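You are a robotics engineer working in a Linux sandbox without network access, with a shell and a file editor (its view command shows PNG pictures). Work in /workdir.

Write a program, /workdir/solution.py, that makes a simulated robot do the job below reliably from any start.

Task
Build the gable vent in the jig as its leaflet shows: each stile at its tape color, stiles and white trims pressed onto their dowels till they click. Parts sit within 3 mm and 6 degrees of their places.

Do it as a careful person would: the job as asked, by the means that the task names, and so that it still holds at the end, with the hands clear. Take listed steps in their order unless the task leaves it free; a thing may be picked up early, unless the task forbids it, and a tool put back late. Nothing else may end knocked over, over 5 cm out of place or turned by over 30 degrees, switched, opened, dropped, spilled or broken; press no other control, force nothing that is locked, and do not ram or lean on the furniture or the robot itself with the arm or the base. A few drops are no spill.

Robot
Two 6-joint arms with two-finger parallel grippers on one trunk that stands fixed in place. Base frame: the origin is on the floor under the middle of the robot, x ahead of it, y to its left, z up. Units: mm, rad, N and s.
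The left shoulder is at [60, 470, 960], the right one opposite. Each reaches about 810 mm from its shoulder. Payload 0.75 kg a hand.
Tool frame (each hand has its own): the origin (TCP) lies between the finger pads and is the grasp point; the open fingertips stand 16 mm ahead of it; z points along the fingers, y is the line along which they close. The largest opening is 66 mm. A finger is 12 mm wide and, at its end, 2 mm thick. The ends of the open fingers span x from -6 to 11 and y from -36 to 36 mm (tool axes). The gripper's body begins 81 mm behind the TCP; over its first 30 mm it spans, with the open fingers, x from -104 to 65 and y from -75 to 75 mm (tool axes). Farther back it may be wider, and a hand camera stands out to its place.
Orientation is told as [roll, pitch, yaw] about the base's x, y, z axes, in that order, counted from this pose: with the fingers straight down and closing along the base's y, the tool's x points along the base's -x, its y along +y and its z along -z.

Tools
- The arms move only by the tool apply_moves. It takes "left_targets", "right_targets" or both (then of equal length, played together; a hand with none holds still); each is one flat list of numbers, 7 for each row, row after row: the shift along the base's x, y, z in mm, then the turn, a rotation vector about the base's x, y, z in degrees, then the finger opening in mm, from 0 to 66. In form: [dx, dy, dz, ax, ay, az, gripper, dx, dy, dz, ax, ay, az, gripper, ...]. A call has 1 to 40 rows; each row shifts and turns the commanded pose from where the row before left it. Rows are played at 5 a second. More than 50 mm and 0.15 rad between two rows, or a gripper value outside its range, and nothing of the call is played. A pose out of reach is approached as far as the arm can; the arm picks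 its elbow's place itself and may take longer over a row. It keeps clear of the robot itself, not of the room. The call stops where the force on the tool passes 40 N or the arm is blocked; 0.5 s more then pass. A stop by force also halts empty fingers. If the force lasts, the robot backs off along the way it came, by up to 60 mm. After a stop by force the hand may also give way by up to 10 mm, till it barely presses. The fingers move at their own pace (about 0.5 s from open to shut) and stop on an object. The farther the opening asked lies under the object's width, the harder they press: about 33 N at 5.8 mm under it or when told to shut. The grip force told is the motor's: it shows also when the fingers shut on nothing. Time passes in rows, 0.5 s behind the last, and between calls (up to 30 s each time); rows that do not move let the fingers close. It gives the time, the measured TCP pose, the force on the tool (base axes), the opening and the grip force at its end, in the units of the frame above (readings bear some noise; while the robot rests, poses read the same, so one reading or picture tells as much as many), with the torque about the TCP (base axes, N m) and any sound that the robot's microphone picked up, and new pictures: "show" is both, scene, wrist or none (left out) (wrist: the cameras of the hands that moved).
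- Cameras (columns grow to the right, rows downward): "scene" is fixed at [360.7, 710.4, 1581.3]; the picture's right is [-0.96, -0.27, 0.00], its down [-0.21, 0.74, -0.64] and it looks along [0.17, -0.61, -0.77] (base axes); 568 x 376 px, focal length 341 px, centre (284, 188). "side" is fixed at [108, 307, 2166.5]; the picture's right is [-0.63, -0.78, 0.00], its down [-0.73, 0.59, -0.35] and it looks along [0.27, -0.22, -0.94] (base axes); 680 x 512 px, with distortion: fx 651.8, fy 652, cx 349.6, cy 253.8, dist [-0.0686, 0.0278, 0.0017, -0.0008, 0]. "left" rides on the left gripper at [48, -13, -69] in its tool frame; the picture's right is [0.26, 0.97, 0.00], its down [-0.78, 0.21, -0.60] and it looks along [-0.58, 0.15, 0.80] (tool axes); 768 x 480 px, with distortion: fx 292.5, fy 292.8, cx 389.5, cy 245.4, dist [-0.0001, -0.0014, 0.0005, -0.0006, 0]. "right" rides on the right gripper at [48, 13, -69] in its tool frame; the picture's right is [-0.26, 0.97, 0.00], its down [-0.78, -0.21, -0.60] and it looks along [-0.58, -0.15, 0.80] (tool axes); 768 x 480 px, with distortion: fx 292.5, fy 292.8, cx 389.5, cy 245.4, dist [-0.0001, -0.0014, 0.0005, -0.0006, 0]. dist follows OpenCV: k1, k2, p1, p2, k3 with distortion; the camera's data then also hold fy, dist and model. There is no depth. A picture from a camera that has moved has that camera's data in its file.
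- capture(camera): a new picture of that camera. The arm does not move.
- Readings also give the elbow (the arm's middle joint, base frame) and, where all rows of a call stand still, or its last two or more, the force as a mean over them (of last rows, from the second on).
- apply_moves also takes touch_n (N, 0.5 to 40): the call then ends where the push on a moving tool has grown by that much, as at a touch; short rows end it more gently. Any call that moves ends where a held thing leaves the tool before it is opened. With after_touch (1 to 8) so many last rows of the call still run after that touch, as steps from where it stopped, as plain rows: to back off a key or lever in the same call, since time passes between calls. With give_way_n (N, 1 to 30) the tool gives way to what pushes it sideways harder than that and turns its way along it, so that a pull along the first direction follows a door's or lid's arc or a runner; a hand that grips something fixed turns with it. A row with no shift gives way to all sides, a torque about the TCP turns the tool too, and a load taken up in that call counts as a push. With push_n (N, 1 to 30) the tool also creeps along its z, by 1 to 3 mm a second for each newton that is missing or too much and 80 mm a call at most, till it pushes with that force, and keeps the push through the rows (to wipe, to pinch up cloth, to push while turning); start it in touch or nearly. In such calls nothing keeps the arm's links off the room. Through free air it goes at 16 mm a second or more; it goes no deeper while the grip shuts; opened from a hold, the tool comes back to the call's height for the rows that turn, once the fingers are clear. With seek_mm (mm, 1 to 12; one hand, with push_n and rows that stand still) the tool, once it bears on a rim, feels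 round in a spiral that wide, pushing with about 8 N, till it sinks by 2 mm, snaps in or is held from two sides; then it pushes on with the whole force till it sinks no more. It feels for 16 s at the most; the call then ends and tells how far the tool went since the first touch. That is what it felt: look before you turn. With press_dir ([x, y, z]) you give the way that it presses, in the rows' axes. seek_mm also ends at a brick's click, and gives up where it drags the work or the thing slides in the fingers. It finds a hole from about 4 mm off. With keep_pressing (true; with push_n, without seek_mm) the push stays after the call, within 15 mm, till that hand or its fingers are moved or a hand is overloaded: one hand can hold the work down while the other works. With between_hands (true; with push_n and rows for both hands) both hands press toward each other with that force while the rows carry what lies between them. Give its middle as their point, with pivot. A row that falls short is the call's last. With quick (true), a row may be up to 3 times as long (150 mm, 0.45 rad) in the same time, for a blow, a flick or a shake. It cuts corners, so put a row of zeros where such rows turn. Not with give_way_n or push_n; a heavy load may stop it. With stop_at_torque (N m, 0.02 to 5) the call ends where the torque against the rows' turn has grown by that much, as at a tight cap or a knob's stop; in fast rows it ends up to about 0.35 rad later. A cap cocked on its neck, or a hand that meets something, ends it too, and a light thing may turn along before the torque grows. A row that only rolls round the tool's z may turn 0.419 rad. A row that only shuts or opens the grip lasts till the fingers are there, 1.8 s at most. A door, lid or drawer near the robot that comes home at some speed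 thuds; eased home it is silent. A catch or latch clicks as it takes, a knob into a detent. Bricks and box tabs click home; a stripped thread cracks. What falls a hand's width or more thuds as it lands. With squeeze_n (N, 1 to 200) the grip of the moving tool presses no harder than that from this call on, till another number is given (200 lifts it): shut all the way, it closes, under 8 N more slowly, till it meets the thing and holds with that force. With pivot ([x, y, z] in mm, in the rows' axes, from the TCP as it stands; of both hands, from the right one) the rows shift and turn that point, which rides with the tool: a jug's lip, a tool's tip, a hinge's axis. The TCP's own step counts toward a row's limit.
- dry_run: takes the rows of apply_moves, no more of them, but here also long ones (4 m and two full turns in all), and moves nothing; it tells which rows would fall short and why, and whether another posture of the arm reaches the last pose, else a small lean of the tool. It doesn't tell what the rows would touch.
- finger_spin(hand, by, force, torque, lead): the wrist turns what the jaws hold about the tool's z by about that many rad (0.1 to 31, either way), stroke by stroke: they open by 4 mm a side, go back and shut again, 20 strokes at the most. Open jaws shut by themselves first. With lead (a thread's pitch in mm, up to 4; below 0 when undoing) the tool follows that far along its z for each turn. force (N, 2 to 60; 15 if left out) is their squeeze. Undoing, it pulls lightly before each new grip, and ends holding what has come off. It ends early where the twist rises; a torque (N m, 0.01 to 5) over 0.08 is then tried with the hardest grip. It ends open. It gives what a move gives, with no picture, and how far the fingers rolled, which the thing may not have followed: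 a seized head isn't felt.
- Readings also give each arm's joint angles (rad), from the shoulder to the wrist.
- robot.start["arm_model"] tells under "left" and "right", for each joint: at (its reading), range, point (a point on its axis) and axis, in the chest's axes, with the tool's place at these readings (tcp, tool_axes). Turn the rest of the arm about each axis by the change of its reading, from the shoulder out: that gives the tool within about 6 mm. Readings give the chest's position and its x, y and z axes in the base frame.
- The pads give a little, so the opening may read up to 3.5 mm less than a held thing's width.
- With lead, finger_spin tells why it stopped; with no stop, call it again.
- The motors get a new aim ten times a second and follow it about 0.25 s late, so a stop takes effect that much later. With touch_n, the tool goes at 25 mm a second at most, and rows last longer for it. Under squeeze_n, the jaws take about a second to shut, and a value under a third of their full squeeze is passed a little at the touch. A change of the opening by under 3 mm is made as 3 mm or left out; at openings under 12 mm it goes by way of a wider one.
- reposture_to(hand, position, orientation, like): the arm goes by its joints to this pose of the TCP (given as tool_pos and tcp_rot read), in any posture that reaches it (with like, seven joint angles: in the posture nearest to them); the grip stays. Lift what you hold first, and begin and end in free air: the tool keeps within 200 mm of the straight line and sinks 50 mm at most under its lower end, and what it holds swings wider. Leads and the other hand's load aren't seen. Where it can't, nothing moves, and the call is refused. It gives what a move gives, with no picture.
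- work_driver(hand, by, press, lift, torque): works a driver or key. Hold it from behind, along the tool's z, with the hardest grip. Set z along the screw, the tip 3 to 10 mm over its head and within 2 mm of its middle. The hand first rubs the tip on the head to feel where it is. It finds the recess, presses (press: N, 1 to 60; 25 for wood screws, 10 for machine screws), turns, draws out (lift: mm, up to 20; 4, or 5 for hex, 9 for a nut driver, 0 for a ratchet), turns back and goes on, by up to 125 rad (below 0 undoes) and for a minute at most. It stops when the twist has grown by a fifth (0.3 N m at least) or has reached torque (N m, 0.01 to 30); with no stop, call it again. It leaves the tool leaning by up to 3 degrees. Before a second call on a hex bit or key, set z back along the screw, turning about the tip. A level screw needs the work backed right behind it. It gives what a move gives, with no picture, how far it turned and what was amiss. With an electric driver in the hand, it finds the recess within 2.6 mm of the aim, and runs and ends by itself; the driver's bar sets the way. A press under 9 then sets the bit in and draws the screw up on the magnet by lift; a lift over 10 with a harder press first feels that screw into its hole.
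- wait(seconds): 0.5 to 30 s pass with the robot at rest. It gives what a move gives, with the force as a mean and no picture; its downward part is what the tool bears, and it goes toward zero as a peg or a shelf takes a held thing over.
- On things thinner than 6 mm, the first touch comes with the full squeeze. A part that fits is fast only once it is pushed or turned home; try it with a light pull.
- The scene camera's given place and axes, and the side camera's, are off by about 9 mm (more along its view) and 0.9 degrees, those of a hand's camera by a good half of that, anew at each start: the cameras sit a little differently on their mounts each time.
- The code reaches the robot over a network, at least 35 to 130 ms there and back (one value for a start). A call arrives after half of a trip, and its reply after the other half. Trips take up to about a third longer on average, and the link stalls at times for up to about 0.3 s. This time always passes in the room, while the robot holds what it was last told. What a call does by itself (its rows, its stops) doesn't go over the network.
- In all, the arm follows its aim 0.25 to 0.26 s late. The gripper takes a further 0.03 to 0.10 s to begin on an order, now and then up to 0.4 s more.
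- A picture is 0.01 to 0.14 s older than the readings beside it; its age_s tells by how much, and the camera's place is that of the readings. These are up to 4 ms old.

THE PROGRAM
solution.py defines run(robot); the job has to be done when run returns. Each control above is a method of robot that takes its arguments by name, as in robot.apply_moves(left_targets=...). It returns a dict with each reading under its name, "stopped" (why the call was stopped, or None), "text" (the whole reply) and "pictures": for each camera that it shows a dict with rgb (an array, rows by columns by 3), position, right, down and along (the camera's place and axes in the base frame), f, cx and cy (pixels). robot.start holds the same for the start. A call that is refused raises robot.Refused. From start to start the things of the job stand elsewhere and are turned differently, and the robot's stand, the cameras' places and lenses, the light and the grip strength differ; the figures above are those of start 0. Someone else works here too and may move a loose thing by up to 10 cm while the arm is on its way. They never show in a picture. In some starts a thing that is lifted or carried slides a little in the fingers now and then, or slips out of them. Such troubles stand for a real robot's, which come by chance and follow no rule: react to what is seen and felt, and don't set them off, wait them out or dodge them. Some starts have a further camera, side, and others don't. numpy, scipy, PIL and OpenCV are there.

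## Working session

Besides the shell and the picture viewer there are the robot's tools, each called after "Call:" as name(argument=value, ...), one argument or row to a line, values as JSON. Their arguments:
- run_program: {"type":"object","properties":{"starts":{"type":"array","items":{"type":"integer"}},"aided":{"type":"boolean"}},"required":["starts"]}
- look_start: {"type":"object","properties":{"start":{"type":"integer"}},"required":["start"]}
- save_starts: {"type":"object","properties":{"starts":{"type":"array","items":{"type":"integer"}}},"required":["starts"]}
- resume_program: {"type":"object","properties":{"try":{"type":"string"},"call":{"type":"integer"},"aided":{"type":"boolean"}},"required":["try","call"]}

Start 0 reads:
time: 0.0
left_tool_pos: [352.5, 13.9, 987.1]
left_tcp_rot: [0.021, 0.014, -0.005]
left_wrist_force: [0.3, -0.3, -0.3]
left_ft_torque: [0.02, 0.06, 0.0]
left_opening: 66.0
left_grip_force: 0.0
left_joint angles: [1.0, 0.768, 0.0, 0.628, 0.0, 1.772, 0.995]
left_elbow: [195.9, 259.2, 1133.9]
right_tool_pos: [359.0, -349.9, 1071.7]
right_tcp_rot: [-0.007, 0.019, 0.002]
right_wrist_force: [-0.1, -1.0, 0.7]
right_ft_torque: [0.02, -0.04, 0.01]
right_opening: 66.0
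right_grip_force: 0.1
right_joint angles: [0.38, -0.11, 0.0, 1.658, 0.0, 1.614, 0.379]
right_elbow: [84.2, -460.0, 1264.9]
chest position: [-0.0, 0.0, 959.9]
chest axes: [[1.0, 0.0, 0.0], [0.0, 1.0, 0.0], [0.0, 0.0, 1.0]]
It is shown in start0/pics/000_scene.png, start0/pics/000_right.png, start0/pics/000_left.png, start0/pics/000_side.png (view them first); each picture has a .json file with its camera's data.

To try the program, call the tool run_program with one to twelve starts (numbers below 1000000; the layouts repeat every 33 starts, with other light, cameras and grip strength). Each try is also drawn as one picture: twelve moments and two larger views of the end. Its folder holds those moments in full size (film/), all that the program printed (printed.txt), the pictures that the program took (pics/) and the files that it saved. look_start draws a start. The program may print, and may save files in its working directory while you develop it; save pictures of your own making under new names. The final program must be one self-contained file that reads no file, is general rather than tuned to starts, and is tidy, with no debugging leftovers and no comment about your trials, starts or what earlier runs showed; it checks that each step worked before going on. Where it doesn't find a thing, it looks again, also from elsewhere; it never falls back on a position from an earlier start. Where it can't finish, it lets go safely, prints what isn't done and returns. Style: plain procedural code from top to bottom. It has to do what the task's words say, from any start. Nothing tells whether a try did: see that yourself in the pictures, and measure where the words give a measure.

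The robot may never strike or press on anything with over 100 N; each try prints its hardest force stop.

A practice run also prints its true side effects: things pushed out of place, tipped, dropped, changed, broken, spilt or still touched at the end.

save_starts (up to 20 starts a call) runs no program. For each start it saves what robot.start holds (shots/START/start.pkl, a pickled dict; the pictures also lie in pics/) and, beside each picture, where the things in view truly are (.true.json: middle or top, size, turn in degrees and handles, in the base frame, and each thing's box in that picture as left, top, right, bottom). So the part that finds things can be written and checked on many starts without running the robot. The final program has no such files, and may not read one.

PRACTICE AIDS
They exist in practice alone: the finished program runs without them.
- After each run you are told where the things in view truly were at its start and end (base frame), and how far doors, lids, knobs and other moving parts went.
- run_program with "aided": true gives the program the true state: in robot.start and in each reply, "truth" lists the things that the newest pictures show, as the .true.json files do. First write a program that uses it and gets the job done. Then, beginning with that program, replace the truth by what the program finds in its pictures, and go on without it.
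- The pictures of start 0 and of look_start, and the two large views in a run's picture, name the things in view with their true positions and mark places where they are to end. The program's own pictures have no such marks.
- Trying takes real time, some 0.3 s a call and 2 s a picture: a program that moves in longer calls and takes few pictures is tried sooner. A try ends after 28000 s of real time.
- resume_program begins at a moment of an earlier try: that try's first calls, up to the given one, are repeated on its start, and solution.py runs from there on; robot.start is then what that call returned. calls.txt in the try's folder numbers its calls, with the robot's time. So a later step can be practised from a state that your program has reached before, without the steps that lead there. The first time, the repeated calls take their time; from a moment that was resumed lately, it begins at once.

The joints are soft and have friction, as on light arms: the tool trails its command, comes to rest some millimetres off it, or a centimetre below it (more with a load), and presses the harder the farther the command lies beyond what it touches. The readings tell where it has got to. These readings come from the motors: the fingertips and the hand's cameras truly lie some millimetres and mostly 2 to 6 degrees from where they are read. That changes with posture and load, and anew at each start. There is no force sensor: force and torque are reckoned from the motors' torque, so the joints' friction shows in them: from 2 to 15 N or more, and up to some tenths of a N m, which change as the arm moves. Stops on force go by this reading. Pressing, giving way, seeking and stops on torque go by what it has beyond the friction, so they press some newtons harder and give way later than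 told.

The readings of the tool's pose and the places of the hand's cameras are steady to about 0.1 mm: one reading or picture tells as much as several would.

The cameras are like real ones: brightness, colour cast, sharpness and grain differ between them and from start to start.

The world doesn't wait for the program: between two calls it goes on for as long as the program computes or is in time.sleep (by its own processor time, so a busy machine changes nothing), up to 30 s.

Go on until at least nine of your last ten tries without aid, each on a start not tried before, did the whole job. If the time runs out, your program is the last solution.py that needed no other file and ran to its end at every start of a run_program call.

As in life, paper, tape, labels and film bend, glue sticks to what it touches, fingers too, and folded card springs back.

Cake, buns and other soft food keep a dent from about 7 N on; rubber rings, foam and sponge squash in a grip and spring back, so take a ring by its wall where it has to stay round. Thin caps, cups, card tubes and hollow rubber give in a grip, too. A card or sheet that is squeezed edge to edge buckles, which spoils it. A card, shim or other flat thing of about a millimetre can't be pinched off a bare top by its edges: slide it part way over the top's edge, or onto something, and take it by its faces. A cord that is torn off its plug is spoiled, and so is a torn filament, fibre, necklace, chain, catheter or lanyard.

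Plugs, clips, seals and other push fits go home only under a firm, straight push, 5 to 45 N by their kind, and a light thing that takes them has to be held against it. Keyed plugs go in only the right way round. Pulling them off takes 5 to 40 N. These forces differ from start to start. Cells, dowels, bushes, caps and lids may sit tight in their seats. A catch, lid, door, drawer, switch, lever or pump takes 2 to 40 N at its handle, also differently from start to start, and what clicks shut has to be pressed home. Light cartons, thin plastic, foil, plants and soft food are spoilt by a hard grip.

```bash
cd /workdir; ls -laR . | head -50; cat start0/pics/*.json; nproc; python3 -V
```

```text
.:
total 16
drwxr-xr-x  4 agent agent 4096 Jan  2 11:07 .
drwxr-xr-x 22 root  root  4096 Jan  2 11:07 ..
drwxr-xr-x  2 agent agent 4096 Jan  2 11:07 pics
drwxr-xr-x  3 agent agent 4096 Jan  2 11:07 start0

./pics:
total 8
drwxr-xr-x 2 agent agent 4096 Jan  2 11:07 .
drwxr-xr-x 4 agent agent 4096 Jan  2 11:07 ..

./start0:
total 12
drwxr-xr-x 3 agent agent 4096 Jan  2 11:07 .
drwxr-xr-x 4 agent agent 4096 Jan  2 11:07 ..
drwxr-xr-x 2 agent agent 4096 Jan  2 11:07 pics

./start0/pics:
total 1872
drwxr-xr-x 2 agent agent   4096 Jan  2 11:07 .
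drwxr-xr-x 3 agent agent   4096 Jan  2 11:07 ..
-rw-r--r-- 1 agent agent    274 Jan  1  1970 000_left.json
-rw-r--r-- 1 agent agent 445657 Jan  1  1970 000_left.png
-rw-r--r-- 1 agent agent    278 Jan  1  1970 000_right.json
-rw-r--r-- 1 agent agent 577912 Jan  1  1970 000_right.png
-rw-r--r-- 1 agent agent    197 Jan  1  1970 000_scene.json
-rw-r--r-- 1 agent agent 389384 Jan  1  1970 000_scene.png
-rw-r--r-- 1 agent agent    274 Jan  1  1970 000_side.json
-rw-r--r-- 1 agent agent 469610 Jan  1  1970 000_side.png
{"position": [305.5, 1.4, 1057.0], "right": [-0.2503, 0.9679, 0.0233], "down": [0.7852, 0.1889, 0.5897], "along": [0.5663, 0.1659, -0.8073], "f": 292.5, "cx": 389.5, "cy": 245.4, "fy": 292.8, "dist": [-0.0001, -0.0014, 0.0005, -0.0006, 0], "model": "radial", "age_s": 0.017}{"position": [313.0, -335.7, 1141.1], "right": [0.255, 0.9668, -0.0128], "down": [0.7876, -0.2001, 0.5828], "along": [0.5609, -0.1588, -0.8126], "f": 292.5, "cx": 389.5, "cy": 245.4, "fy": 292.8, "dist": [-0.0001, -0.0014, 0.0005, -0.0006, 0], "model": "radial", "age_s": 0.016}{"position": [360.7, 710.4, 1581.3], "right": [-0.9635, -0.2677, 0.0], "down": [-0.2066, 0.7437, -0.6358], "along": [0.1702, -0.6126, -0.7719], "f": 341.1, "cx": 284.0, "cy": 188.0, "age_s": 0.093}{"position": [108.0, 307.0, 2166.5], "right": [-0.6274, -0.7787, 0.0], "down": [-0.7297, 0.588, -0.3491], "along": [0.2718, -0.219, -0.9371], "f": 651.8, "cx": 349.6, "cy": 253.8, "fy": 652.0, "dist": [-0.0686, 0.0278, 0.0017, -0.0008, 0], "model": "radial", "age_s": 0.048}2
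Python 3.13.15
```

View /workdir/start0/pics/000_scene.png

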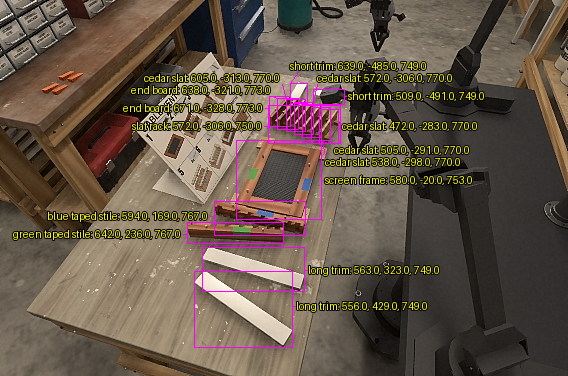

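View /workdir/start0/pics/000_right.png

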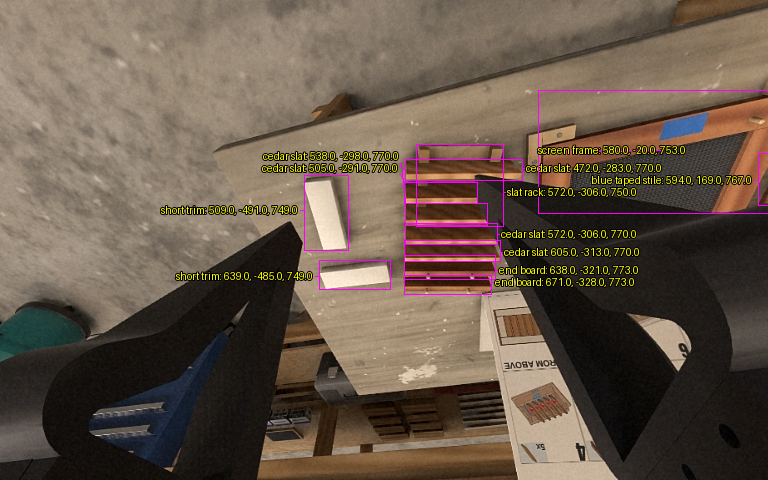

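View /workdir/start0/pics/000_left.png

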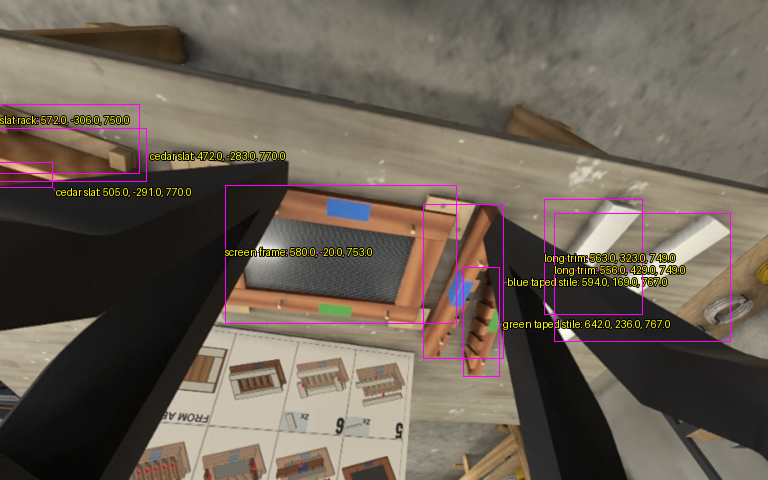

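View /workdir/start0/pics/000_side.png

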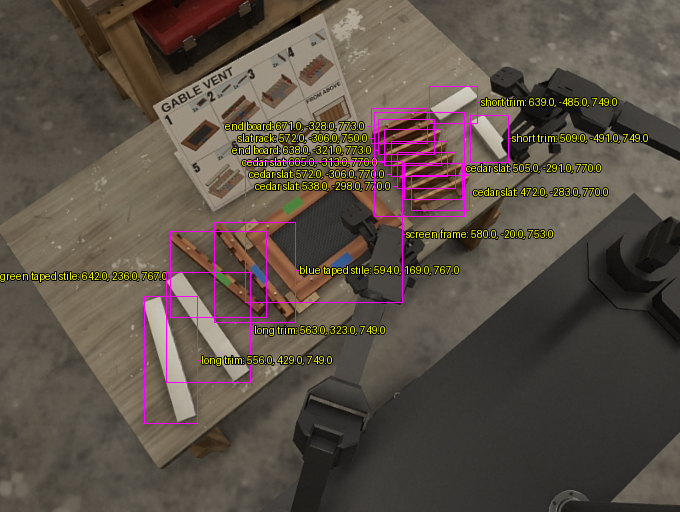

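Call:
save_starts(
  starts=[0,1,2,3,4,5,6,7,8,9,10,11,12,13,14,15,16,17,18,19],
)

```text
shots/0: start.pkl, pics/000_scene.true.json, pics/000_right.true.json, pics/000_left.true.json, pics/000_side.true.json
shots/1: start.pkl, pics/000_scene.true.json, pics/000_right.true.json, pics/000_left.true.json, pics/000_side.true.json
shots/2: start.pkl, pics/000_scene.true.json, pics/000_right.true.json, pics/000_left.true.json, pics/000_side.true.json
shots/3: start.pkl, pics/000_scene.true.json, pics/000_right.true.json, pics/000_left.true.json, pics/000_side.true.json
shots/4: start.pkl, pics/000_scene.true.json, pics/000_right.true.json, pics/000_left.true.json, pics/000_side.true.json
shots/5: start.pkl, pics/000_scene.true.json, pics/000_right.true.json, pics/000_left.true.json, pics/000_side.true.json
shots/6: start.pkl, pics/000_scene.true.json, pics/000_right.true.json, pics/000_left.true.json, pics/000_side.true.json
shots/7: start.pkl, pics/000_scene.true.json, pics/000_right.true.json, pics/000_left.true.json, pics/000_side.true.json
shots/8: start.pkl, pics/000_scene.true.json, pics/000_right.true.json, pics/000_left.true.json, pics/000_side.true.json
shots/9: start.pkl, pics/000_scene.true.json, pics/000_right.true.json, pics/000_left.true.json, pics/000_side.true.json
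shots/10: start.pkl, pics/000_scene.true.json, pics/000_right.true.json, pics/000_left.true.json, pics/000_side.true.json
shots/11: start.pkl, pics/000_scene.true.json, pics/000_right.true.json, pics/000_left.true.json, pics/000_side.true.json
shots/12: start.pkl, pics/000_scene.true.json, pics/000_right.true.json, pics/000_left.true.json, pics/000_side.true.json
shots/13: start.pkl, pics/000_scene.true.json, pics/000_right.true.json, pics/000_left.true.json, pics/000_side.true.json
shots/14: start.pkl, pics/000_scene.true.json, pics/000_right.true.json, pics/000_left.true.json, pics/000_side.true.json
shots/15: start.pkl, pics/000_scene.true.json, pics/000_right.true.json, pics/000_left.true.json, pics/000_side.true.json
shots/16: start.pkl, pics/000_scene.true.json, pics/000_right.true.json, pics/000_left.true.json, pics/000_side.true.json
shots/17: start.pkl, pics/000_scene.true.json, pics/000_right.true.json, pics/000_left.true.json, pics/000_side.true.json
shots/18: start.pkl, pics/000_scene.true.json, pics/000_right.true.json, pics/000_left.true.json, pics/000_side.true.json
shots/19: start.pkl, pics/000_scene.true.json, pics/000_right.true.json, pics/000_left.true.json, pics/000_side.true.json
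```

Call:
look_start(
  start=1,
)

```text
time: 0.0
left_tool_pos: [349.0, 48.2, 985.8]
left_tcp_rot: [0.019, 0.014, -0.007]
left_wrist_force: [-1.0, -0.1, -0.8]
left_ft_torque: [-0.02, 0.01, 0.01]
left_opening: 66.1
left_grip_force: 0.1
left_joint angles: [0.97, 0.59, 0.0, 0.951, 0.002, 1.627, 0.963]
left_elbow: [181.9, 292.2, 1176.1]
right_tool_pos: [449.5, -310.2, 974.2]
right_tcp_rot: [-0.005, 0.021, 0.004]
right_wrist_force: [0.5, -0.8, -0.9]
right_ft_torque: [0.0, 0.01, -0.02]
right_opening: 66.1
right_grip_force: 0.0
right_joint angles: [0.387, 0.25, 0.0, 1.529, 0.003, 1.384, 0.384]
right_elbow: [182.0, -419.9, 1236.0]
chest position: [0.1, -0.1, 960.0]
chest axes: [[1.0, 0.0, 0.0], [0.0, 1.0, 0.0], [0.0, 0.0, 1.0]]
pictures: runs/002_start1/pics/000_scene.png, runs/002_start1/pics/000_right.png, runs/002_start1/pics/000_left.png, runs/002_start1/pics/000_side.png
```

```bash
cd /workdir; ls shots/0 shots/0/pics; cat shots/0/pics/000_scene.true.json; python3 -c "
import pickle
d=pickle.load(open('shots/0/start.pkl','rb'))
for k,v in d.items():
    if k=='pictures':
        for c,p in v.items(): print(c,{a:(b if a!='rgb' else b.shape) for a,b in p.items()})
    else: print(k,repr(v))
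"; pip list 2>/dev/null; free -g; which gcc cc
```

```text
shots/0:
pics
start.pkl

shots/0/pics:
000_left.json
000_left.png
000_left.true.json
000_right.json
000_right.png
000_right.true.json
000_scene.json
000_scene.png
000_scene.true.json
000_side.json
000_side.png
000_side.true.json
{"time_s": 0.0, "things": [{"name": "end board", "centre": [638.0, -321.0, 773.0], "size": [147.0, 12.0, 54.0], "yaw": -103.0, "tilt": 0, "foot_top_z": [746.0, 800.0], "box": [277, 98, 298, 129]}, {"name": "end board", "centre": [671.0, -328.0, 773.0], "size": [147.0, 12.0, 54.0], "yaw": -103.0, "tilt": 0, "foot_top_z": [746.0, 800.0], "box": [269, 96, 290, 126]}, {"name": "cedar slat", "centre": [472.0, -283.0, 770.0], "size": [146.0, 8.0, 49.0], "yaw": -103.0, "tilt": 0, "foot_top_z": [746.0, 795.0], "box": [319, 109, 338, 143]}, {"name": "cedar slat", "centre": [505.0, -291.0, 770.0], "size": [146.0, 8.0, 49.0], "yaw": -103.0, "tilt": 0, "foot_top_z": [746.0, 795.0], "box": [311, 107, 330, 140]}, {"name": "cedar slat", "centre": [538.0, -298.0, 770.0], "size": [146.0, 8.0, 49.0], "yaw": -103.0, "tilt": 0, "foot_top_z": [746.0, 795.0], "box": [302, 104, 321, 137]}, {"name": "cedar slat", "centre": [572.0, -306.0, 770.0], "size": [146.0, 8.0, 49.0], "yaw": -103.0, "tilt": 0, "foot_top_z": [746.0, 795.0], "box": [294, 102, 313, 134]}, {"name": "cedar slat", "centre": [605.0, -313.0, 770.0], "size": [146.0, 8.0, 49.0], "yaw": -103.0, "tilt": 0, "foot_top_z": [746.0, 795.0], "box": [286, 99, 305, 131]}, {"name": "blue taped stile", "centre": [594.0, 169.0, 767.0], "size": [270.0, 22.0, 54.0], "yaw": 0.0, "tilt": 0, "foot_top_z": [740.0, 794.0], "box": [214, 201, 305, 235]}, {"name": "green taped stile", "centre": [642.0, 236.0, 767.0], "size": [270.0, 22.0, 54.0], "yaw": 11.0, "tilt": 0, "foot_top_z":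 [740.0, 794.0], "box": [187, 222, 283, 243]}, {"name": "long trim", "centre": [563.0, 323.0, 749.0], "size": [278.0, 40.0, 18.0], "yaw": -3.0, "tilt": 0, "foot_top_z": [740.0, 758.0], "box": [202, 247, 304, 291]}, {"name": "long trim", "centre": [556.0, 429.0, 749.0], "size": [278.0, 40.0, 18.0], "yaw": 162.0, "tilt": 0, "foot_top_z": [740.0, 758.0], "box": [194, 271, 292, 347]}, {"name": "short trim", "centre": [509.0, -491.0, 749.0], "size": [122.0, 40.0, 18.0], "yaw": 172.0, "tilt": 0, "foot_top_z": [740.0, 758.0], "box": [313, 89, 344, 104]}, {"name": "short trim", "centre": [639.0, -485.0, 749.0], "size": [122.0, 40.0, 18.0], "yaw": -94.0, "tilt": 0, "foot_top_z": [740.0, 758.0], "box": [290, 83, 307, 103]}, {"name": "screen frame", "centre": [580.0, -20.0, 753.0], "size": [300.0, 210.0, 26.0], "yaw": -90.0, "tilt": 0, "foot_top_z": [740.0, 766.0], "box": [236, 140, 321, 219]}, {"name": "slat rack", "centre": [572.0, -306.0, 750.0], "size": [110.0, 250.0, 20.0], "yaw": -103.0, "tilt": 0, "foot_top_z": [740.0, 760.0], "box": [268, 105, 340, 143]}]}stopped None
text 'time: 0.0\nleft_tool_pos: [352.5, 13.9, 987.1]\nleft_tcp_rot: [0.021, 0.014, -0.005]\nleft_wrist_force: [0.3, -0.3, -0.3]\nleft_ft_torque: [0.02, 0.06, 0.0]\nleft_opening: 66.0\nleft_grip_force: 0.0\nleft_joint angles: [1.0, 0.768, 0.0, 0.628, 0.0, 1.772, 0.995]\nleft_elbow: [195.9, 259.2, 1133.9]\nright_tool_pos: [359.0, -349.9, 1071.7]\nright_tcp_rot: [-0.007, 0.019, 0.002]\nright_wrist_force: [-0.1, -1.0, 0.7]\nright_ft_torque: [0.02, -0.04, 0.01]\nright_opening: 66.0\nright_grip_force: 0.1\nright_joint angles: [0.38, -0.11, 0.0, 1.658, 0.0, 1.614, 0.379]\nright_elbow: [84.2, -460.0, 1264.9]\nchest position: [-0.0, 0.0, 959.9]\nchest axes: [[1.0, 0.0, 0.0], [0.0, 1.0, 0.0], [0.0, 0.0, 1.0]]'
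time 0.0
left_tool_pos [352.5, 13.9, 987.1]
left_tcp_rot [0.021, 0.014, -0.005]
left_wrist_force [0.3, -0.3, -0.3]
left_ft_torque [0.02, 0.06, 0.0]
left_opening 66.0
left_grip_force 0.0
left_joint angles [1.0, 0.768, 0.0, 0.628, 0.0, 1.772, 0.995]
left_elbow [195.9, 259.2, 1133.9]
right_tool_pos [359.0, -349.9, 1071.7]
right_tcp_rot [-0.007, 0.019, 0.002]
right_wrist_force [-0.1, -1.0, 0.7]
right_ft_torque [0.02, -0.04, 0.01]
right_opening 66.0
right_grip_force 0.1
right_joint angles [0.38, -0.11, 0.0, 1.658, 0.0, 1.614, 0.379]
right_elbow [84.2, -460.0, 1264.9]
chest position [-0.0, 0.0, 959.9]
chest axes [[1.0, 0.0, 0.0], [0.0, 1.0, 0.0], [0.0, 0.0, 1.0]]
scene {'position': array([ 360.7,  710.4, 1581.3]), 'right': array([-0.9635, -0.2677,  0.    ]), 'down': array([-0.2066,  0.7437, -0.6358]), 'along': array([ 0.1702, -0.6126, -0.7719]), 'f': 341.1, 'cx': 284.0, 'cy': 188.0, 'age_s': 0.093, 'rgb': (376, 568, 3)}
right {'position': array([ 313. , -335.7, 1141.1]), 'right': array([ 0.255 ,  0.9668, -0.0128]), 'down': array([ 0.7876, -0.2001,  0.5828]), 'along': array([ 0.5609, -0.1588, -0.8126]), 'f': 292.5, 'cx': 389.5, 'cy': 245.4, 'fy': 292.8, 'dist': array([-0.0001, -0.0014,  0.0005, -0.0006,  0.    ]), 'model': 'radial', 'age_s': 0.016, 'rgb': (480, 768, 3)}
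left {'position': array([ 305.5,    1.4, 1057. ]), 'right': array([-0.2503,  0.9679,  0.0233]), 'down': array([0.7852, 0.1889, 0.5897]), 'along': array([ 0.5663,  0.1659, -0.8073]), 'f': 292.5, 'cx': 389.5, 'cy': 245.4, 'fy': 292.8, 'dist': array([-0.0001, -0.0014,  0.0005, -0.0006,  0.    ]), 'model': 'radial', 'age_s': 0.017, 'rgb': (480, 768, 3)}
side {'position': array([ 108. ,  307. , 2166.5]), 'right': array([-0.6274, -0.7787,  0.    ]), 'down': array([-0.7297,  0.588 , -0.3491]), 'along': array([ 0.2718, -0.219 , -0.9371]), 'f': 651.8, 'cx': 349.6, 'cy': 253.8, 'fy': 652.0, 'dist': array([-0.0686,  0.0278,  0.0017, -0.0008,  0.    ]), 'model': 'radial', 'age_s': 0.048, 'rgb': (512, 680, 3)}
arm_model {'left': {'at': [1.00025, 0.76777, 0.0, 0.62797, 0.00052, 1.77116, 0.99431], 'range': [[-3.05433, 3.05433], [-1.81514, 1.22173], [0.0, 0.0], [0.03491, 3.10669], [-3.05433, 3.05433], [-1.8326, 2.19911], [-3.05433, 3.05433]], 'point': [[60.0, 470.0, -48.0], [60.0, 470.0, 0.0], [60.0, 470.0, 0.0], [195.7, 258.6, 174.5], [302.0, 92.8, 209.3], [355.2, 9.9, 226.7], [353.8, 12.1, 122.0]], 'axis': [[0.0, 0.0, -1.0], [0.8416, 0.5401, 0.0], [0.0, 0.0, 0.0], [0.8416, 0.5401, 0.0], [-0.5318, 0.8288, -0.1741], [0.8417, 0.54, -0.0006], [0.0142, -0.021, 0.9997]], 'slides': [False, False, False, False, False, False, False], 'tcp': [352.5, 14.1, 27.0], 'tool_axes': [[-0.9999, 0.0052, 0.0135], [0.0055, 0.9998, 0.0209], [-0.0134, 0.021, -0.9997]]}, 'right': {'at': [0.38118, -0.10978, 0.0, 1.65876, 0.0007, 1.61373, 0.37926], 'range': [[-3.05433, 3.05433], [-1.81514, 1.22173], [0.0, 0.0], [0.03491, 3.10669], [-3.05433, 3.05433], [-1.8326, 2.19911], [-3.05433, 3.05433]], 'point': [[60.0, -470.0, -48.1], [60.0, -470.0, 0.0], [60.0, -470.0, 0.0], [84.4, -460.2, 304.7], [270.0, -385.8, 309.1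], [362.8, -348.6, 311.3], [360.8, -349.4, 206.6]], 'axis': [[0.0, 0.0, 1.0], [-0.372, 0.9282, 0.0], [0.0, 0.0, 0.0], [-0.372, 0.9282, 0.0], [0.928, 0.372, 0.0219], [-0.3721, 0.9282, 0.0007], [-0.0198, -0.0072, -0.9998]], 'slides': [False, False, False, False, False, False, False], 'tcp': [359.0, -350.1, 111.6], 'tool_axes': [[-0.9998, -0.0011, 0.019], [-0.0013, 1.0, -0.0072], [-0.019, -0.0072, -0.9998]]}}
               total        used        free      shared  buff/cache   available
Mem:               3           0           3           0           0           3
Swap:              0           0           0which: no gcc in (/usr/local/sbin:/usr/local/bin:/usr/sbin:/usr/bin:/sbin:/bin)
which: no cc in (/usr/local/sbin:/usr/local/bin:/usr/sbin:/usr/bin:/sbin:/bin)
```

Call:
save_starts(
  starts=[20,21,22,23,24,25,26,27,28,29,30,31,32],
)

```text
shots/20: start.pkl, pics/000_scene.true.json, pics/000_right.true.json, pics/000_left.true.json, pics/000_side.true.json
shots/21: start.pkl, pics/000_scene.true.json, pics/000_right.true.json, pics/000_left.true.json, pics/000_side.true.json
shots/22: start.pkl, pics/000_scene.true.json, pics/000_right.true.json, pics/000_left.true.json, pics/000_side.true.json
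shots/23: start.pkl, pics/000_scene.true.json, pics/000_right.true.json, pics/000_left.true.json, pics/000_side.true.json
shots/24: start.pkl, pics/000_scene.true.json, pics/000_right.true.json, pics/000_left.true.json, pics/000_side.true.json
shots/25: start.pkl, pics/000_scene.true.json, pics/000_right.true.json, pics/000_left.true.json, pics/000_side.true.json
shots/26: start.pkl, pics/000_scene.true.json, pics/000_right.true.json, pics/000_left.true.json, pics/000_side.true.json
shots/27: start.pkl, pics/000_scene.true.json, pics/000_right.true.json, pics/000_left.true.json, pics/000_side.true.json
shots/28: start.pkl, pics/000_scene.true.json, pics/000_right.true.json, pics/000_left.true.json, pics/000_side.true.json
shots/29: start.pkl, pics/000_scene.true.json, pics/000_right.true.json, pics/000_left.true.json, pics/000_side.true.json
shots/30: start.pkl, pics/000_scene.true.json, pics/000_right.true.json, pics/000_left.true.json, pics/000_side.true.json
shots/31: start.pkl, pics/000_scene.true.json, pics/000_right.true.json, pics/000_left.true.json, pics/000_side.true.json
shots/32: start.pkl, pics/000_scene.true.json, pics/000_right.true.json, pics/000_left.true.json, pics/000_side.true.json
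```

```bash
cd /workdir; mkdir -p tmp; python3 -c "
import pickle,json,cv2,numpy as np, scipy
print(cv2.__version__, np.__version__, scipy.__version__)
for s in range(33):
    d=pickle.load(open(f'shots/{s}/start.pkl','rb'))
    th={}
    for c in d['pictures']:
        t=json.load(open(f'shots/{s}/pics/000_{c}.true.json'))
        for x in t['things']: th[(x['name'],tuple(x['centre']))]=x
    print(s,list(d['pictures']), d['pictures']['scene']['position'], d['pictures']['scene']['rgb'].shape,d['pictures']['left']['rgb'].shape, d['pictures']['left']['f'])
    print('   ', '; '.join(f\"{k[0]} {[int(a) for a in k[1]]} {int(x['yaw'])} {[int(a) for a in x['size']]}\" for k,x in th.items() if k[0]!='cedar slat'), sum(k[0]=='cedar slat' for k in th))
"
```

```text
4.12.0 2.3.5 1.16.1
0 ['scene', 'right', 'left', 'side'] [ 360.7  710.4 1581.3] (376, 568, 3) (480, 768, 3) 292.5
    end board [638, -321, 773] -103 [147, 12, 54]; end board [671, -328, 773] -103 [147, 12, 54]; blue taped stile [594, 169, 767] 0 [270, 22, 54]; green taped stile [642, 236, 767] 11 [270, 22, 54]; long trim [563, 323, 749] -3 [278, 40, 18]; long trim [556, 429, 749] 162 [278, 40, 18]; short trim [509, -491, 749] 172 [122, 40, 18]; short trim [639, -485, 749] -94 [122, 40, 18]; screen frame [580, -20, 753] -90 [300, 210, 26]; slat rack [572, -306, 750] -103 [110, 250, 20] 5
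1 ['scene', 'right', 'left', 'side'] [ 235.8  856.  1431. ] (376, 568, 3) (480, 768, 3) 292.5
    end board [522, -299, 773] -96 [147, 12, 54]; end board [556, -303, 773] -96 [147, 12, 54]; blue taped stile [437, 195, 767] -1 [270, 22, 54]; green taped stile [388, 247, 767] 1 [270, 22, 54]; long trim [460, 338, 749] 14 [278, 40, 18]; long trim [441, 493, 749] 10 [278, 40, 18]; short trim [321, -501, 749] 34 [122, 40, 18]; short trim [682, -337, 749] 139 [122, 40, 18]; slat rack [454, -292, 750] -96 [110, 250, 20]; screen frame [430, -20, 753] -90 [300, 210, 26]; gable vent leaflet [734, 71, 873] -92 [420, 193, 265] 5
2 ['scene', 'right', 'left', 'side'] [ 168.6  847.4 1489.6] (376, 568, 3) (480, 768, 3) 292.5
    end board [510, -244, 773] -94 [147, 12, 54]; end board [544, -246, 773] -94 [147, 12, 54]; blue taped stile [483, 212, 767] 1 [270, 22, 54]; green taped stile [441, 293, 767] 0 [270, 22, 54]; long trim [509, 376, 749] 12 [278, 40, 18]; long trim [517, 487, 749] -7 [278, 40, 18]; short trim [479, -398, 749] -2 [122, 40, 18]; short trim [645, -375, 749] 15 [122, 40, 18]; screen frame [480, 30, 753] -90 [300, 210, 26]; slat rack [442, -240, 750] -94 [110, 250, 20] 5
3 ['scene', 'right', 'left', 'side'] [ -411.4 -1135.8  1798.3] (376, 568, 3) (480, 768, 3) 292.5
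    end board [599, -234, 773] -93 [147, 12, 54]; end board [633, -236, 773] -93 [147, 12, 54]; blue taped stile [493, 295, 767] 0 [270, 22, 54]; green taped stile [504, 344, 767] 0 [270, 22, 54]; long trim [479, 434, 749] 17 [278, 40, 18]; long trim [637, 534, 749] -176 [278, 40, 18]; short trim [413, -384, 749] -43 [122, 40, 18]; short trim [689, -352, 749] 7 [122, 40, 18]; screen frame [530, 80, 753] -90 [300, 210, 26]; slat rack [531, -230, 750] -93 [110, 250, 20] 5
4 ['scene', 'right', 'left', 'side'] [ 300.5 -729.  1847.2] (376, 568, 3) (480, 768, 3) 292.5
    end board [603, -181, 773] -88 [147, 12, 54]; end board [637, -179, 773] -88 [147, 12, 54]; blue taped stile [483, 273, 767] -4 [270, 22, 54]; green taped stile [525, 337, 767] 8 [270, 22, 54]; long trim [512, 409, 749] -2 [278, 40, 18]; long trim [611, 533, 749] 17 [278, 40, 18]; short trim [449, -404, 749] -143 [122, 40, 18]; short trim [619, -334, 749] 176 [122, 40, 18]; screen frame [530, 80, 753] -90 [300, 210, 26]; slat rack [535, -184, 750] -88 [110, 250, 20] 5
5 ['scene', 'right', 'left', 'side'] [ 163.6  817.2 1476.8] (376, 568, 3) (480, 768, 3) 292.5
    end board [653, -244, 773] -92 [147, 12, 54]; end board [687, -245, 773] -92 [147, 12, 54]; blue taped stile [707, 239, 767] -7 [270, 22, 54]; green taped stile [624, 299, 767] 2 [270, 22, 54]; long trim [535, 390, 749] 180 [278, 40, 18]; long trim [551, 533, 749] 18 [278, 40, 18]; short trim [553, -364, 749] 10 [122, 40, 18]; short trim [572, -475, 749] 0 [122, 40, 18]; screen frame [580, 30, 753] -90 [300, 210, 26]; slat rack [585, -242, 750] -92 [110, 250, 20] 5
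6 ['scene', 'right', 'left', 'side'] [-259.4 -936.5 2155.4] (376, 568, 3) (480, 768, 3) 292.5
    end board [584, -222, 773] -94 [147, 12, 54]; end board [618, -224, 773] -94 [147, 12, 54]; blue taped stile [484, 305, 767] 0 [270, 22, 54]; green taped stile [480, 344, 767] 0 [270, 22, 54]; long trim [533, 407, 749] 5 [278, 40, 18]; long trim [650, 523, 749] 16 [278, 40, 18]; short trim [355, -414, 749] 66 [122, 40, 18]; short trim [567, -419, 749] 36 [122, 40, 18]; slat rack [516, -217, 750] -94 [110, 250, 20]; screen frame [480, 80, 753] -90 [300, 210, 26] 5
7 ['scene', 'right', 'left', 'side'] [ 658.6 -711.7 1515. ] (376, 568, 3) (480, 768, 3) 292.5
    end board [481, -238, 773] -91 [147, 12, 54]; end board [515, -239, 773] -91 [147, 12, 54]; blue taped stile [426, 241, 767] 0 [270, 22, 54]; green taped stile [508, 288, 767] 2 [270, 22, 54]; long trim [401, 371, 749] -4 [278, 40, 18]; long trim [568, 501, 749] -8 [278, 40, 18]; short trim [432, -420, 749] 176 [122, 40, 18]; short trim [615, -391, 749] -1 [122, 40, 18]; slat rack [413, -237, 750] -91 [110, 250, 20]; screen frame [430, 30, 753] -90 [300, 210, 26]; gable vent leaflet [698, -88, 873] -96 [420, 193, 265] 5
8 ['scene', 'right', 'left', 'side'] [ 103.9 1189.5 1637.8] (376, 568, 3) (480, 768, 3) 292.5
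    end board [526, -136, 773] -93 [147, 12, 54]; end board [560, -138, 773] -93 [147, 12, 54]; blue taped stile [505, 330, 767] 7 [270, 22, 54]; green taped stile [546, 411, 767] 0 [270, 22, 54]; long trim [477, 474, 749] -4 [278, 40, 18]; long trim [440, 574, 749] 176 [278, 40, 18]; short trim [358, -347, 749] 118 [122, 40, 18]; short trim [638, -306, 749] 126 [122, 40, 18]; slat rack [458, -133, 750] -93 [110, 250, 20]; screen frame [480, 130, 753] -90 [300, 210, 26] 5
9 ['scene', 'right', 'left', 'side'] [ -56.9  584.7 1942.6] (376, 568, 3) (480, 768, 3) 292.5
    end board [600, -270, 773] -85 [147, 12, 54]; end board [634, -267, 773] -85 [147, 12, 54]; blue taped stile [545, 180, 767] -8 [270, 22, 54]; green taped stile [629, 240, 767] 180 [270, 22, 54]; long trim [675, 312, 749] 2 [278, 40, 18]; long trim [556, 417, 749] 6 [278, 40, 18]; short trim [527, -526, 749] -148 [122, 40, 18]; short trim [707, -428, 749] 62 [122, 40, 18]; screen frame [580, -20, 753] -90 [300, 210, 26]; slat rack [532, -276, 750] -85 [110, 250, 20] 5
10 ['scene', 'right', 'left', 'side'] [1161.  1011.  1663.3] (376, 568, 3) (480, 768, 3) 292.5
    end board [583, -237, 773] -98 [147, 12, 54]; end board [617, -242, 773] -98 [147, 12, 54]; blue taped stile [508, 273, 767] -7 [270, 22, 54]; green taped stile [679, 350, 767] -180 [270, 22, 54]; long trim [536, 420, 749] -1 [278, 40, 18]; long trim [450, 531, 749] 167 [278, 40, 18]; short trim [399, -387, 749] 95 [122, 40, 18]; short trim [499, -431, 749] -116 [122, 40, 18]; screen frame [480, 80, 753] -90 [300, 210, 26]; slat rack [516, -228, 750] -98 [110, 250, 20]; gable vent leaflet [775, 81, 873] -89 [420, 193, 265] 5
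11 ['scene', 'right', 'left', 'side'] [-350.5 -378.3 1472.3] (376, 568, 3) (480, 768, 3) 292.5
    end board [487, -243, 773] -86 [147, 12, 54]; end board [521, -241, 773] -86 [147, 12, 54]; blue taped stile [412, 221, 767] 3 [270, 22, 54]; green taped stile [491, 282, 767] 1 [270, 22, 54]; long trim [427, 360, 749] -7 [278, 40, 18]; long trim [405, 519, 749] 10 [278, 40, 18]; short trim [354, -452, 749] -51 [122, 40, 18]; short trim [641, -411, 749] -173 [122, 40, 18]; slat rack [419, -248, 750] -86 [110, 250, 20]; screen frame [430, 30, 753] -90 [300, 210, 26] 5
12 ['scene', 'right', 'left', 'side'] [ 134.2 -744.1 1968.4] (376, 568, 3) (480, 768, 3) 292.5
    end board [526, -206, 773] -84 [147, 12, 54]; end board [560, -202, 773] -84 [147, 12, 54]; blue taped stile [440, 295, 767] 1 [270, 22, 54]; green taped stile [451, 360, 767] 0 [270, 22, 54]; long trim [477, 416, 749] -3 [278, 40, 18]; long trim [474, 562, 749] 171 [278, 40, 18]; short trim [393, -406, 749] 79 [122, 40, 18]; short trim [527, -346, 749] -5 [122, 40, 18]; slat rack [459, -213, 750] -84 [110, 250, 20]; screen frame [480, 80, 753] -90 [300, 210, 26] 5
13 ['scene', 'right', 'left', 'side'] [ 353.3 -772.2 1577.3] (376, 568, 3) (480, 768, 3) 292.5
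    end board [610, -275, 773] -110 [147, 12, 54]; end board [642, -286, 773] -110 [147, 12, 54]; blue taped stile [541, 244, 767] -5 [270, 22, 54]; green taped stile [530, 294, 767] 0 [270, 22, 54]; long trim [581, 361, 749] -6 [278, 40, 18]; long trim [502, 508, 749] 12 [278, 40, 18]; short trim [461, -482, 749] -94 [122, 40, 18]; short trim [584, -464, 749] 12 [122, 40, 18]; slat rack [546, -251, 750] -110 [110, 250, 20]; screen frame [530, 30, 753] -90 [300, 210, 26] 5
14 ['scene', 'right', 'left', 'side'] [ 177.3  729.3 1527.7] (376, 568, 3) (480, 768, 3) 292.5
    end board [558, -368, 773] -83 [147, 12, 54]; end board [592, -364, 773] -83 [147, 12, 54]; blue taped stile [433, 126, 767] 8 [270, 22, 54]; green taped stile [466, 203, 767] 4 [270, 22, 54]; long trim [470, 281, 749] 0 [278, 40, 18]; long trim [456, 410, 749] 146 [278, 40, 18]; short trim [436, -530, 749] 153 [122, 40, 18]; short trim [699, -389, 749] -142 [122, 40, 18]; screen frame [480, -70, 753] -90 [300, 210, 26]; slat rack [491, -376, 750] -83 [110, 250, 20] 5
15 ['scene', 'right', 'left', 'side'] [ 287.7  909.5 1398.2] (376, 568, 3) (480, 768, 3) 292.5
    end board [509, -233, 773] -86 [147, 12, 54]; end board [543, -231, 773] -86 [147, 12, 54]; blue taped stile [437, 235, 767] -3 [270, 22, 54]; green taped stile [388, 295, 767] 1 [270, 22, 54]; long trim [423, 388, 749] -7 [278, 40, 18]; long trim [513, 499, 749] -17 [278, 40, 18]; short trim [418, -448, 749] 70 [122, 40, 18]; short trim [655, -392, 749] -100 [122, 40, 18]; screen frame [430, 30, 753] -90 [300, 210, 26]; slat rack [441, -238, 750] -86 [110, 250, 20]; gable vent leaflet [730, -76, 873] -103 [420, 193, 265] 5
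16 ['scene', 'right', 'left', 'side'] [ 281.9  954.7 1438.3] (376, 568, 3) (480, 768, 3) 292.5
    end board [553, -250, 773] -89 [147, 12, 54]; end board [587, -249, 773] -89 [147, 12, 54]; blue taped stile [472, 229, 767] -170 [270, 22, 54]; green taped stile [507, 301, 767] -4 [270, 22, 54]; long trim [460, 390, 749] 6 [278, 40, 18]; long trim [511, 569, 749] -9 [278, 40, 18]; short trim [406, -440, 749] 105 [122, 40, 18]; short trim [601, -438, 749] -64 [122, 40, 18]; slat rack [485, -252, 750] -89 [110, 250, 20]; screen frame [480, 30, 753] -90 [300, 210, 26] 5
17 ['scene', 'right', 'left', 'side'] [-121.6  543.2 1991.1] (376, 568, 3) (480, 768, 3) 292.5
    end board [497, -305, 773] -95 [147, 12, 54]; end board [531, -308, 773] -95 [147, 12, 54]; blue taped stile [414, 184, 767] 1 [270, 22, 54]; green taped stile [469, 237, 767] -2 [270, 22, 54]; long trim [420, 306, 749] 173 [278, 40, 18]; long trim [634, 396, 749] 177 [278, 40, 18]; short trim [325, -444, 749] 49 [122, 40, 18]; short trim [632, -462, 749] -80 [122, 40, 18]; screen frame [430, -20, 753] -90 [300, 210, 26]; slat rack [429, -299, 750] -95 [110, 250, 20]; gable vent leaflet [739, -41, 873] -88 [420, 193, 265] 5
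18 ['scene', 'right', 'left', 'side'] [ 121.8 -683.8 1636.2] (376, 568, 3) (480, 768, 3) 292.5
    end board [553, -272, 773] -75 [147, 12, 54]; end board [586, -263, 773] -75 [147, 12, 54]; blue taped stile [626, 170, 767] -5 [270, 22, 54]; green taped stile [519, 233, 767] 0 [270, 22, 54]; long trim [499, 316, 749] 176 [278, 40, 18]; long trim [495, 460, 749] 154 [278, 40, 18]; short trim [407, -492, 749] 121 [122, 40, 18]; short trim [681, -471, 749] -103 [122, 40, 18]; slat rack [487, -289, 750] -75 [110, 250, 20]; screen frame [530, -20, 753] -90 [300, 210, 26] 5
19 ['scene', 'right', 'left', 'side'] [ 883.1  881.8 1409.9] (376, 568, 3) (480, 768, 3) 292.5
    end board [586, -228, 773] -85 [147, 12, 54]; end board [620, -226, 773] -85 [147, 12, 54]; blue taped stile [462, 288, 767] -3 [270, 22, 54]; green taped stile [475, 356, 767] -2 [270, 22, 54]; long trim [470, 410, 749] 1 [278, 40, 18]; long trim [529, 554, 749] 39 [278, 40, 18]; short trim [357, -398, 749] -59 [122, 40, 18]; short trim [525, -390, 749] 179 [122, 40, 18]; slat rack [519, -234, 750] -85 [110, 250, 20]; screen frame [480, 80, 753] -90 [300, 210, 26] 5
20 ['scene', 'right', 'left', 'side'] [ -440.7 -1142.3  1918.4] (376, 568, 3) (480, 768, 3) 292.5
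    end board [583, -249, 773] -77 [147, 12, 54]; end board [616, -241, 773] -77 [147, 12, 54]; blue taped stile [485, 233, 767] 4 [270, 22, 54]; green taped stile [507, 291, 767] 1 [270, 22, 54]; long trim [509, 390, 749] 5 [278, 40, 18]; long trim [518, 491, 749] -167 [278, 40, 18]; short trim [426, -463, 749] 50 [122, 40, 18]; short trim [718, -453, 749] 13 [122, 40, 18]; slat rack [516, -264, 750] -77 [110, 250, 20]; screen frame [480, 30, 753] -90 [300, 210, 26] 5
21 ['scene', 'right', 'left', 'side'] [ 283.2  881.2 1551.6] (376, 568, 3) (480, 768, 3) 292.5
    end board [460, -194, 773] -86 [147, 12, 54]; end board [494, -192, 773] -86 [147, 12, 54]; blue taped stile [395, 298, 767] 2 [270, 22, 54]; green taped stile [490, 343, 767] -1 [270, 22, 54]; long trim [408, 419, 749] -2 [278, 40, 18]; long trim [386, 554, 749] -23 [278, 40, 18]; short trim [408, -388, 749] -127 [122, 40, 18]; short trim [655, -254, 749] -4 [122, 40, 18]; slat rack [392, -199, 750] -86 [110, 250, 20]; screen frame [430, 80, 753] -90 [300, 210, 26] 5
22 ['scene', 'right', 'left', 'side'] [  161.7 -1090.3  1791.4] (376, 568, 3) (480, 768, 3) 292.5
    end board [524, -382, 773] -96 [147, 12, 54]; end board [558, -385, 773] -96 [147, 12, 54]; blue taped stile [571, 126, 767] 1 [270, 22, 54]; green taped stile [495, 190, 767] -1 [270, 22, 54]; long trim [502, 247, 749] 3 [278, 40, 18]; long trim [560, 363, 749] 20 [278, 40, 18]; short trim [384, -554, 749] 27 [122, 40, 18]; short trim [509, -559, 749] -114 [122, 40, 18]; screen frame [480, -70, 753] -90 [300, 210, 26]; slat rack [456, -374, 750] -96 [110, 250, 20] 5
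23 ['scene', 'right', 'left', 'side'] [ 961.8 -220.8 1733.3] (376, 568, 3) (480, 768, 3) 292.5
    end board [487, -272, 773] -102 [147, 12, 54]; end board [521, -279, 773] -102 [147, 12, 54]; blue taped stile [390, 243, 767] -6 [270, 22, 54]; green taped stile [433, 300, 767] -3 [270, 22, 54]; long trim [393, 362, 749] 176 [278, 40, 18]; long trim [398, 494, 749] 26 [278, 40, 18]; short trim [326, -458, 749] -130 [122, 40, 18]; short trim [607, -372, 749] -76 [122, 40, 18]; screen frame [430, 30, 753] -90 [300, 210, 26]; slat rack [421, -258, 750] -102 [110, 250, 20] 5
24 ['scene', 'right', 'left', 'side'] [ -110.  -1001.4  2272.8] (376, 568, 3) (480, 768, 3) 292.5
    end board [528, -246, 773] -83 [147, 12, 54]; end board [562, -242, 773] -83 [147, 12, 54]; blue taped stile [418, 237, 767] 8 [270, 22, 54]; green taped stile [400, 299, 767] 1 [270, 22, 54]; long trim [410, 377, 749] 7 [278, 40, 18]; long trim [480, 523, 749] -155 [278, 40, 18]; short trim [359, -468, 749] 63 [122, 40, 18]; short trim [601, -396, 749] 13 [122, 40, 18]; slat rack [460, -254, 750] -83 [110, 250, 20]; screen frame [430, 30, 753] -90 [300, 210, 26] 5
25 ['scene', 'right', 'left', 'side'] [ 223.1 -811.2 1734.6] (376, 568, 3) (480, 768, 3) 292.5
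    end board [607, -180, 773] -80 [147, 12, 54]; end board [640, -174, 773] -80 [147, 12, 54]; blue taped stile [599, 263, 767] -1 [270, 22, 54]; green taped stile [609, 340, 767] -1 [270, 22, 54]; long trim [583, 394, 749] 2 [278, 40, 18]; long trim [601, 500, 749] -8 [278, 40, 18]; short trim [517, -372, 749] 151 [122, 40, 18]; short trim [746, -279, 749] -135 [122, 40, 18]; screen frame [580, 80, 753] -90 [300, 210, 26]; slat rack [540, -192, 750] -80 [110, 250, 20] 5
26 ['scene', 'right', 'left', 'side'] [ 273.   643.7 1668.3] (376, 568, 3) (480, 768, 3) 292.5
    end board [639, -233, 773] -90 [147, 12, 54]; end board [673, -233, 773] -90 [147, 12, 54]; blue taped stile [575, 218, 767] 4 [270, 22, 54]; green taped stile [576, 295, 767] 2 [270, 22, 54]; long trim [608, 357, 749] -1 [278, 40, 18]; long trim [637, 491, 749] 6 [278, 40, 18]; short trim [509, -438, 749] -89 [122, 40, 18]; short trim [655, -452, 749] 117 [122, 40, 18]; slat rack [571, -233, 750] -90 [110, 250, 20]; screen frame [580, 30, 753] -90 [300, 210, 26] 5
27 ['scene', 'right', 'left', 'side'] [ 200.8 1295.2 1669.9] (376, 568, 3) (480, 768, 3) 292.5
    end board [546, -205, 773] -98 [147, 12, 54]; end board [580, -210, 773] -98 [147, 12, 54]; blue taped stile [509, 289, 767] -7 [270, 22, 54]; green taped stile [524, 356, 767] 1 [270, 22, 54]; long trim [494, 412, 749] 0 [278, 40, 18]; long trim [492, 562, 749] 142 [278, 40, 18]; short trim [450, -386, 749] -46 [122, 40, 18]; short trim [648, -424, 749] -40 [122, 40, 18]; slat rack [479, -195, 750] -98 [110, 250, 20]; screen frame [530, 80, 753] -90 [300, 210, 26] 5
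28 ['scene', 'right', 'left', 'side'] [1056.5  314.7 1717.9] (376, 568, 3) (480, 768, 3) 292.5
    end board [551, -183, 773] -91 [147, 12, 54]; end board [585, -184, 773] -91 [147, 12, 54]; blue taped stile [537, 298, 767] -1 [270, 22, 54]; green taped stile [546, 352, 767] 2 [270, 22, 54]; long trim [604, 442, 749] -175 [278, 40, 18]; long trim [624, 532, 749] -2 [278, 40, 18]; short trim [487, -362, 749] 56 [122, 40, 18]; short trim [631, -389, 749] 136 [122, 40, 18]; screen frame [530, 80, 753] -90 [300, 210, 26]; slat rack [483, -182, 750] -91 [110, 250, 20] 5
29 ['scene', 'right', 'left', 'side'] [ 278.5  829.5 1508.9] (376, 568, 3) (480, 768, 3) 292.5
    end board [630, -248, 773] -104 [147, 12, 54]; end board [663, -256, 773] -104 [147, 12, 54]; blue taped stile [545, 233, 767] 6 [270, 22, 54]; green taped stile [554, 298, 767] 5 [270, 22, 54]; long trim [598, 390, 749] -11 [278, 40, 18]; long trim [533, 524, 749] -167 [278, 40, 18]; short trim [442, -461, 749] 65 [122, 40, 18]; short trim [734, -400, 749] 85 [122, 40, 18]; screen frame [530, 30, 753] -90 [300, 210, 26]; slat rack [564, -231, 750] -104 [110, 250, 20] 5
30 ['scene', 'right', 'left', 'side'] [  224.4 -1013.1  1558.1] (376, 568, 3) (480, 768, 3) 292.5
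    end board [667, -262, 773] -94 [147, 12, 54]; end board [701, -265, 773] -94 [147, 12, 54]; blue taped stile [523, 234, 767] -3 [270, 22, 54]; green taped stile [547, 282, 767] 1 [270, 22, 54]; long trim [578, 400, 749] -8 [278, 40, 18]; long trim [576, 548, 749] 18 [278, 40, 18]; short trim [495, -370, 749] 0 [122, 40, 18]; short trim [553, -468, 749] 1 [122, 40, 18]; screen frame [580, 30, 753] -90 [300, 210, 26] 5
31 ['scene', 'right', 'left', 'side'] [ 159.   912.3 1423. ] (376, 568, 3) (480, 768, 3) 292.5
    end board [520, -211, 773] -94 [147, 12, 54]; end board [554, -213, 773] -94 [147, 12, 54]; blue taped stile [539, 292, 767] 4 [270, 22, 54]; green taped stile [509, 346, 767] -1 [270, 22, 54]; long trim [497, 410, 749] 0 [278, 40, 18]; long trim [509, 541, 749] 6 [278, 40, 18]; short trim [439, -392, 749] 107 [122, 40, 18]; short trim [608, -426, 749] 89 [122, 40, 18]; slat rack [452, -206, 750] -94 [110, 250, 20]; screen frame [480, 80, 753] -90 [300, 210, 26] 5
32 ['scene', 'right', 'left', 'side'] [ 185.7 -787.7 1914.8] (376, 568, 3) (480, 768, 3) 292.5
    end board [546, -232, 773] -85 [147, 12, 54]; end board [580, -230, 773] -85 [147, 12, 54]; blue taped stile [602, 216, 767] -179 [270, 22, 54]; green taped stile [713, 273, 767] 175 [270, 22, 54]; long trim [597, 362, 749] 0 [278, 40, 18]; long trim [629, 448, 749] 11 [278, 40, 18]; short trim [420, -408, 749] -91 [122, 40, 18]; short trim [603, -417, 749] 151 [122, 40, 18]; screen frame [530, 30, 753] -90 [300, 210, 26]; slat rack [478, -238, 750] -85 [110, 250, 20] 5
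```

```bash
cd /workdir; python3 -c "
import cv2
im=cv2.imread('shots/0/pics/000_side.png'); c=im[10:230,140:380]; cv2.imwrite('tmp/a.png',cv2.resize(c,None,fx=4,fy=4,interpolation=cv2.INTER_CUBIC))
"
```

```text
(no output)
```

View /workdir/tmp/a.png

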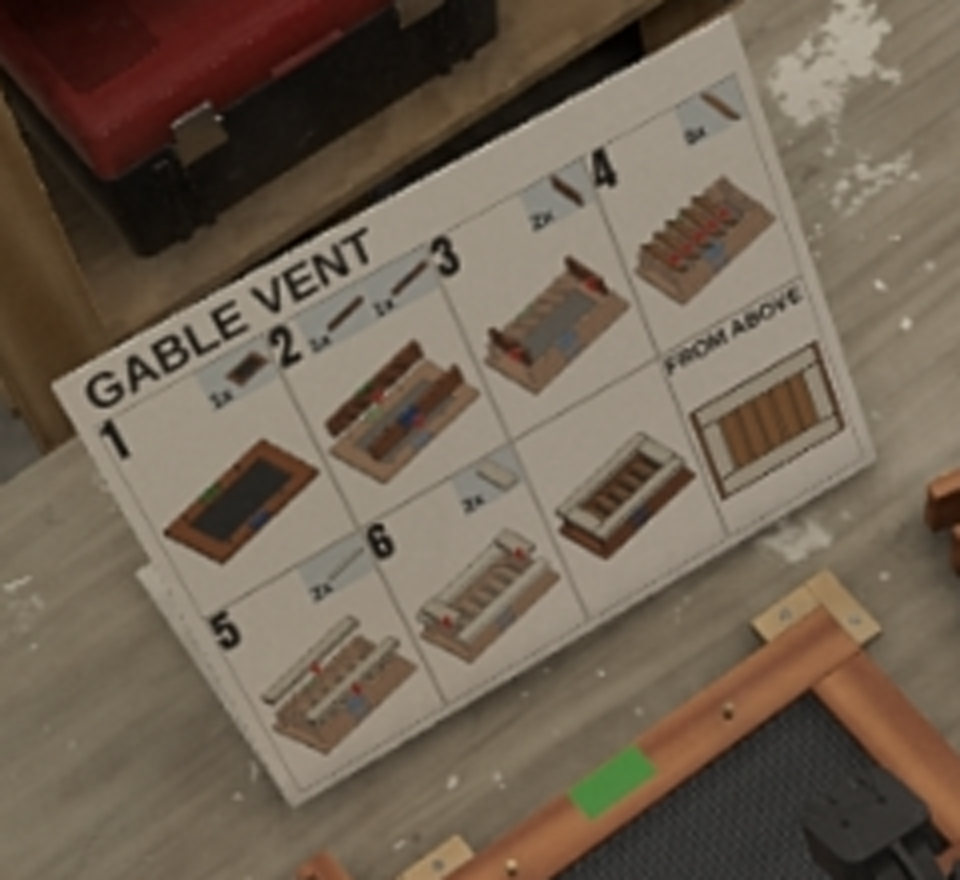

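```bash
cd /workdir; python3 -c "
import cv2,numpy as np
ims=[cv2.imread(f'shots/{s}/pics/000_scene.png') for s in range(1,13)]
cv2.imwrite('tmp/a.png',np.vstack([np.hstack(ims[i:i+3]) for i in range(0,12,3)]))
"
```

```text
(no output)
```

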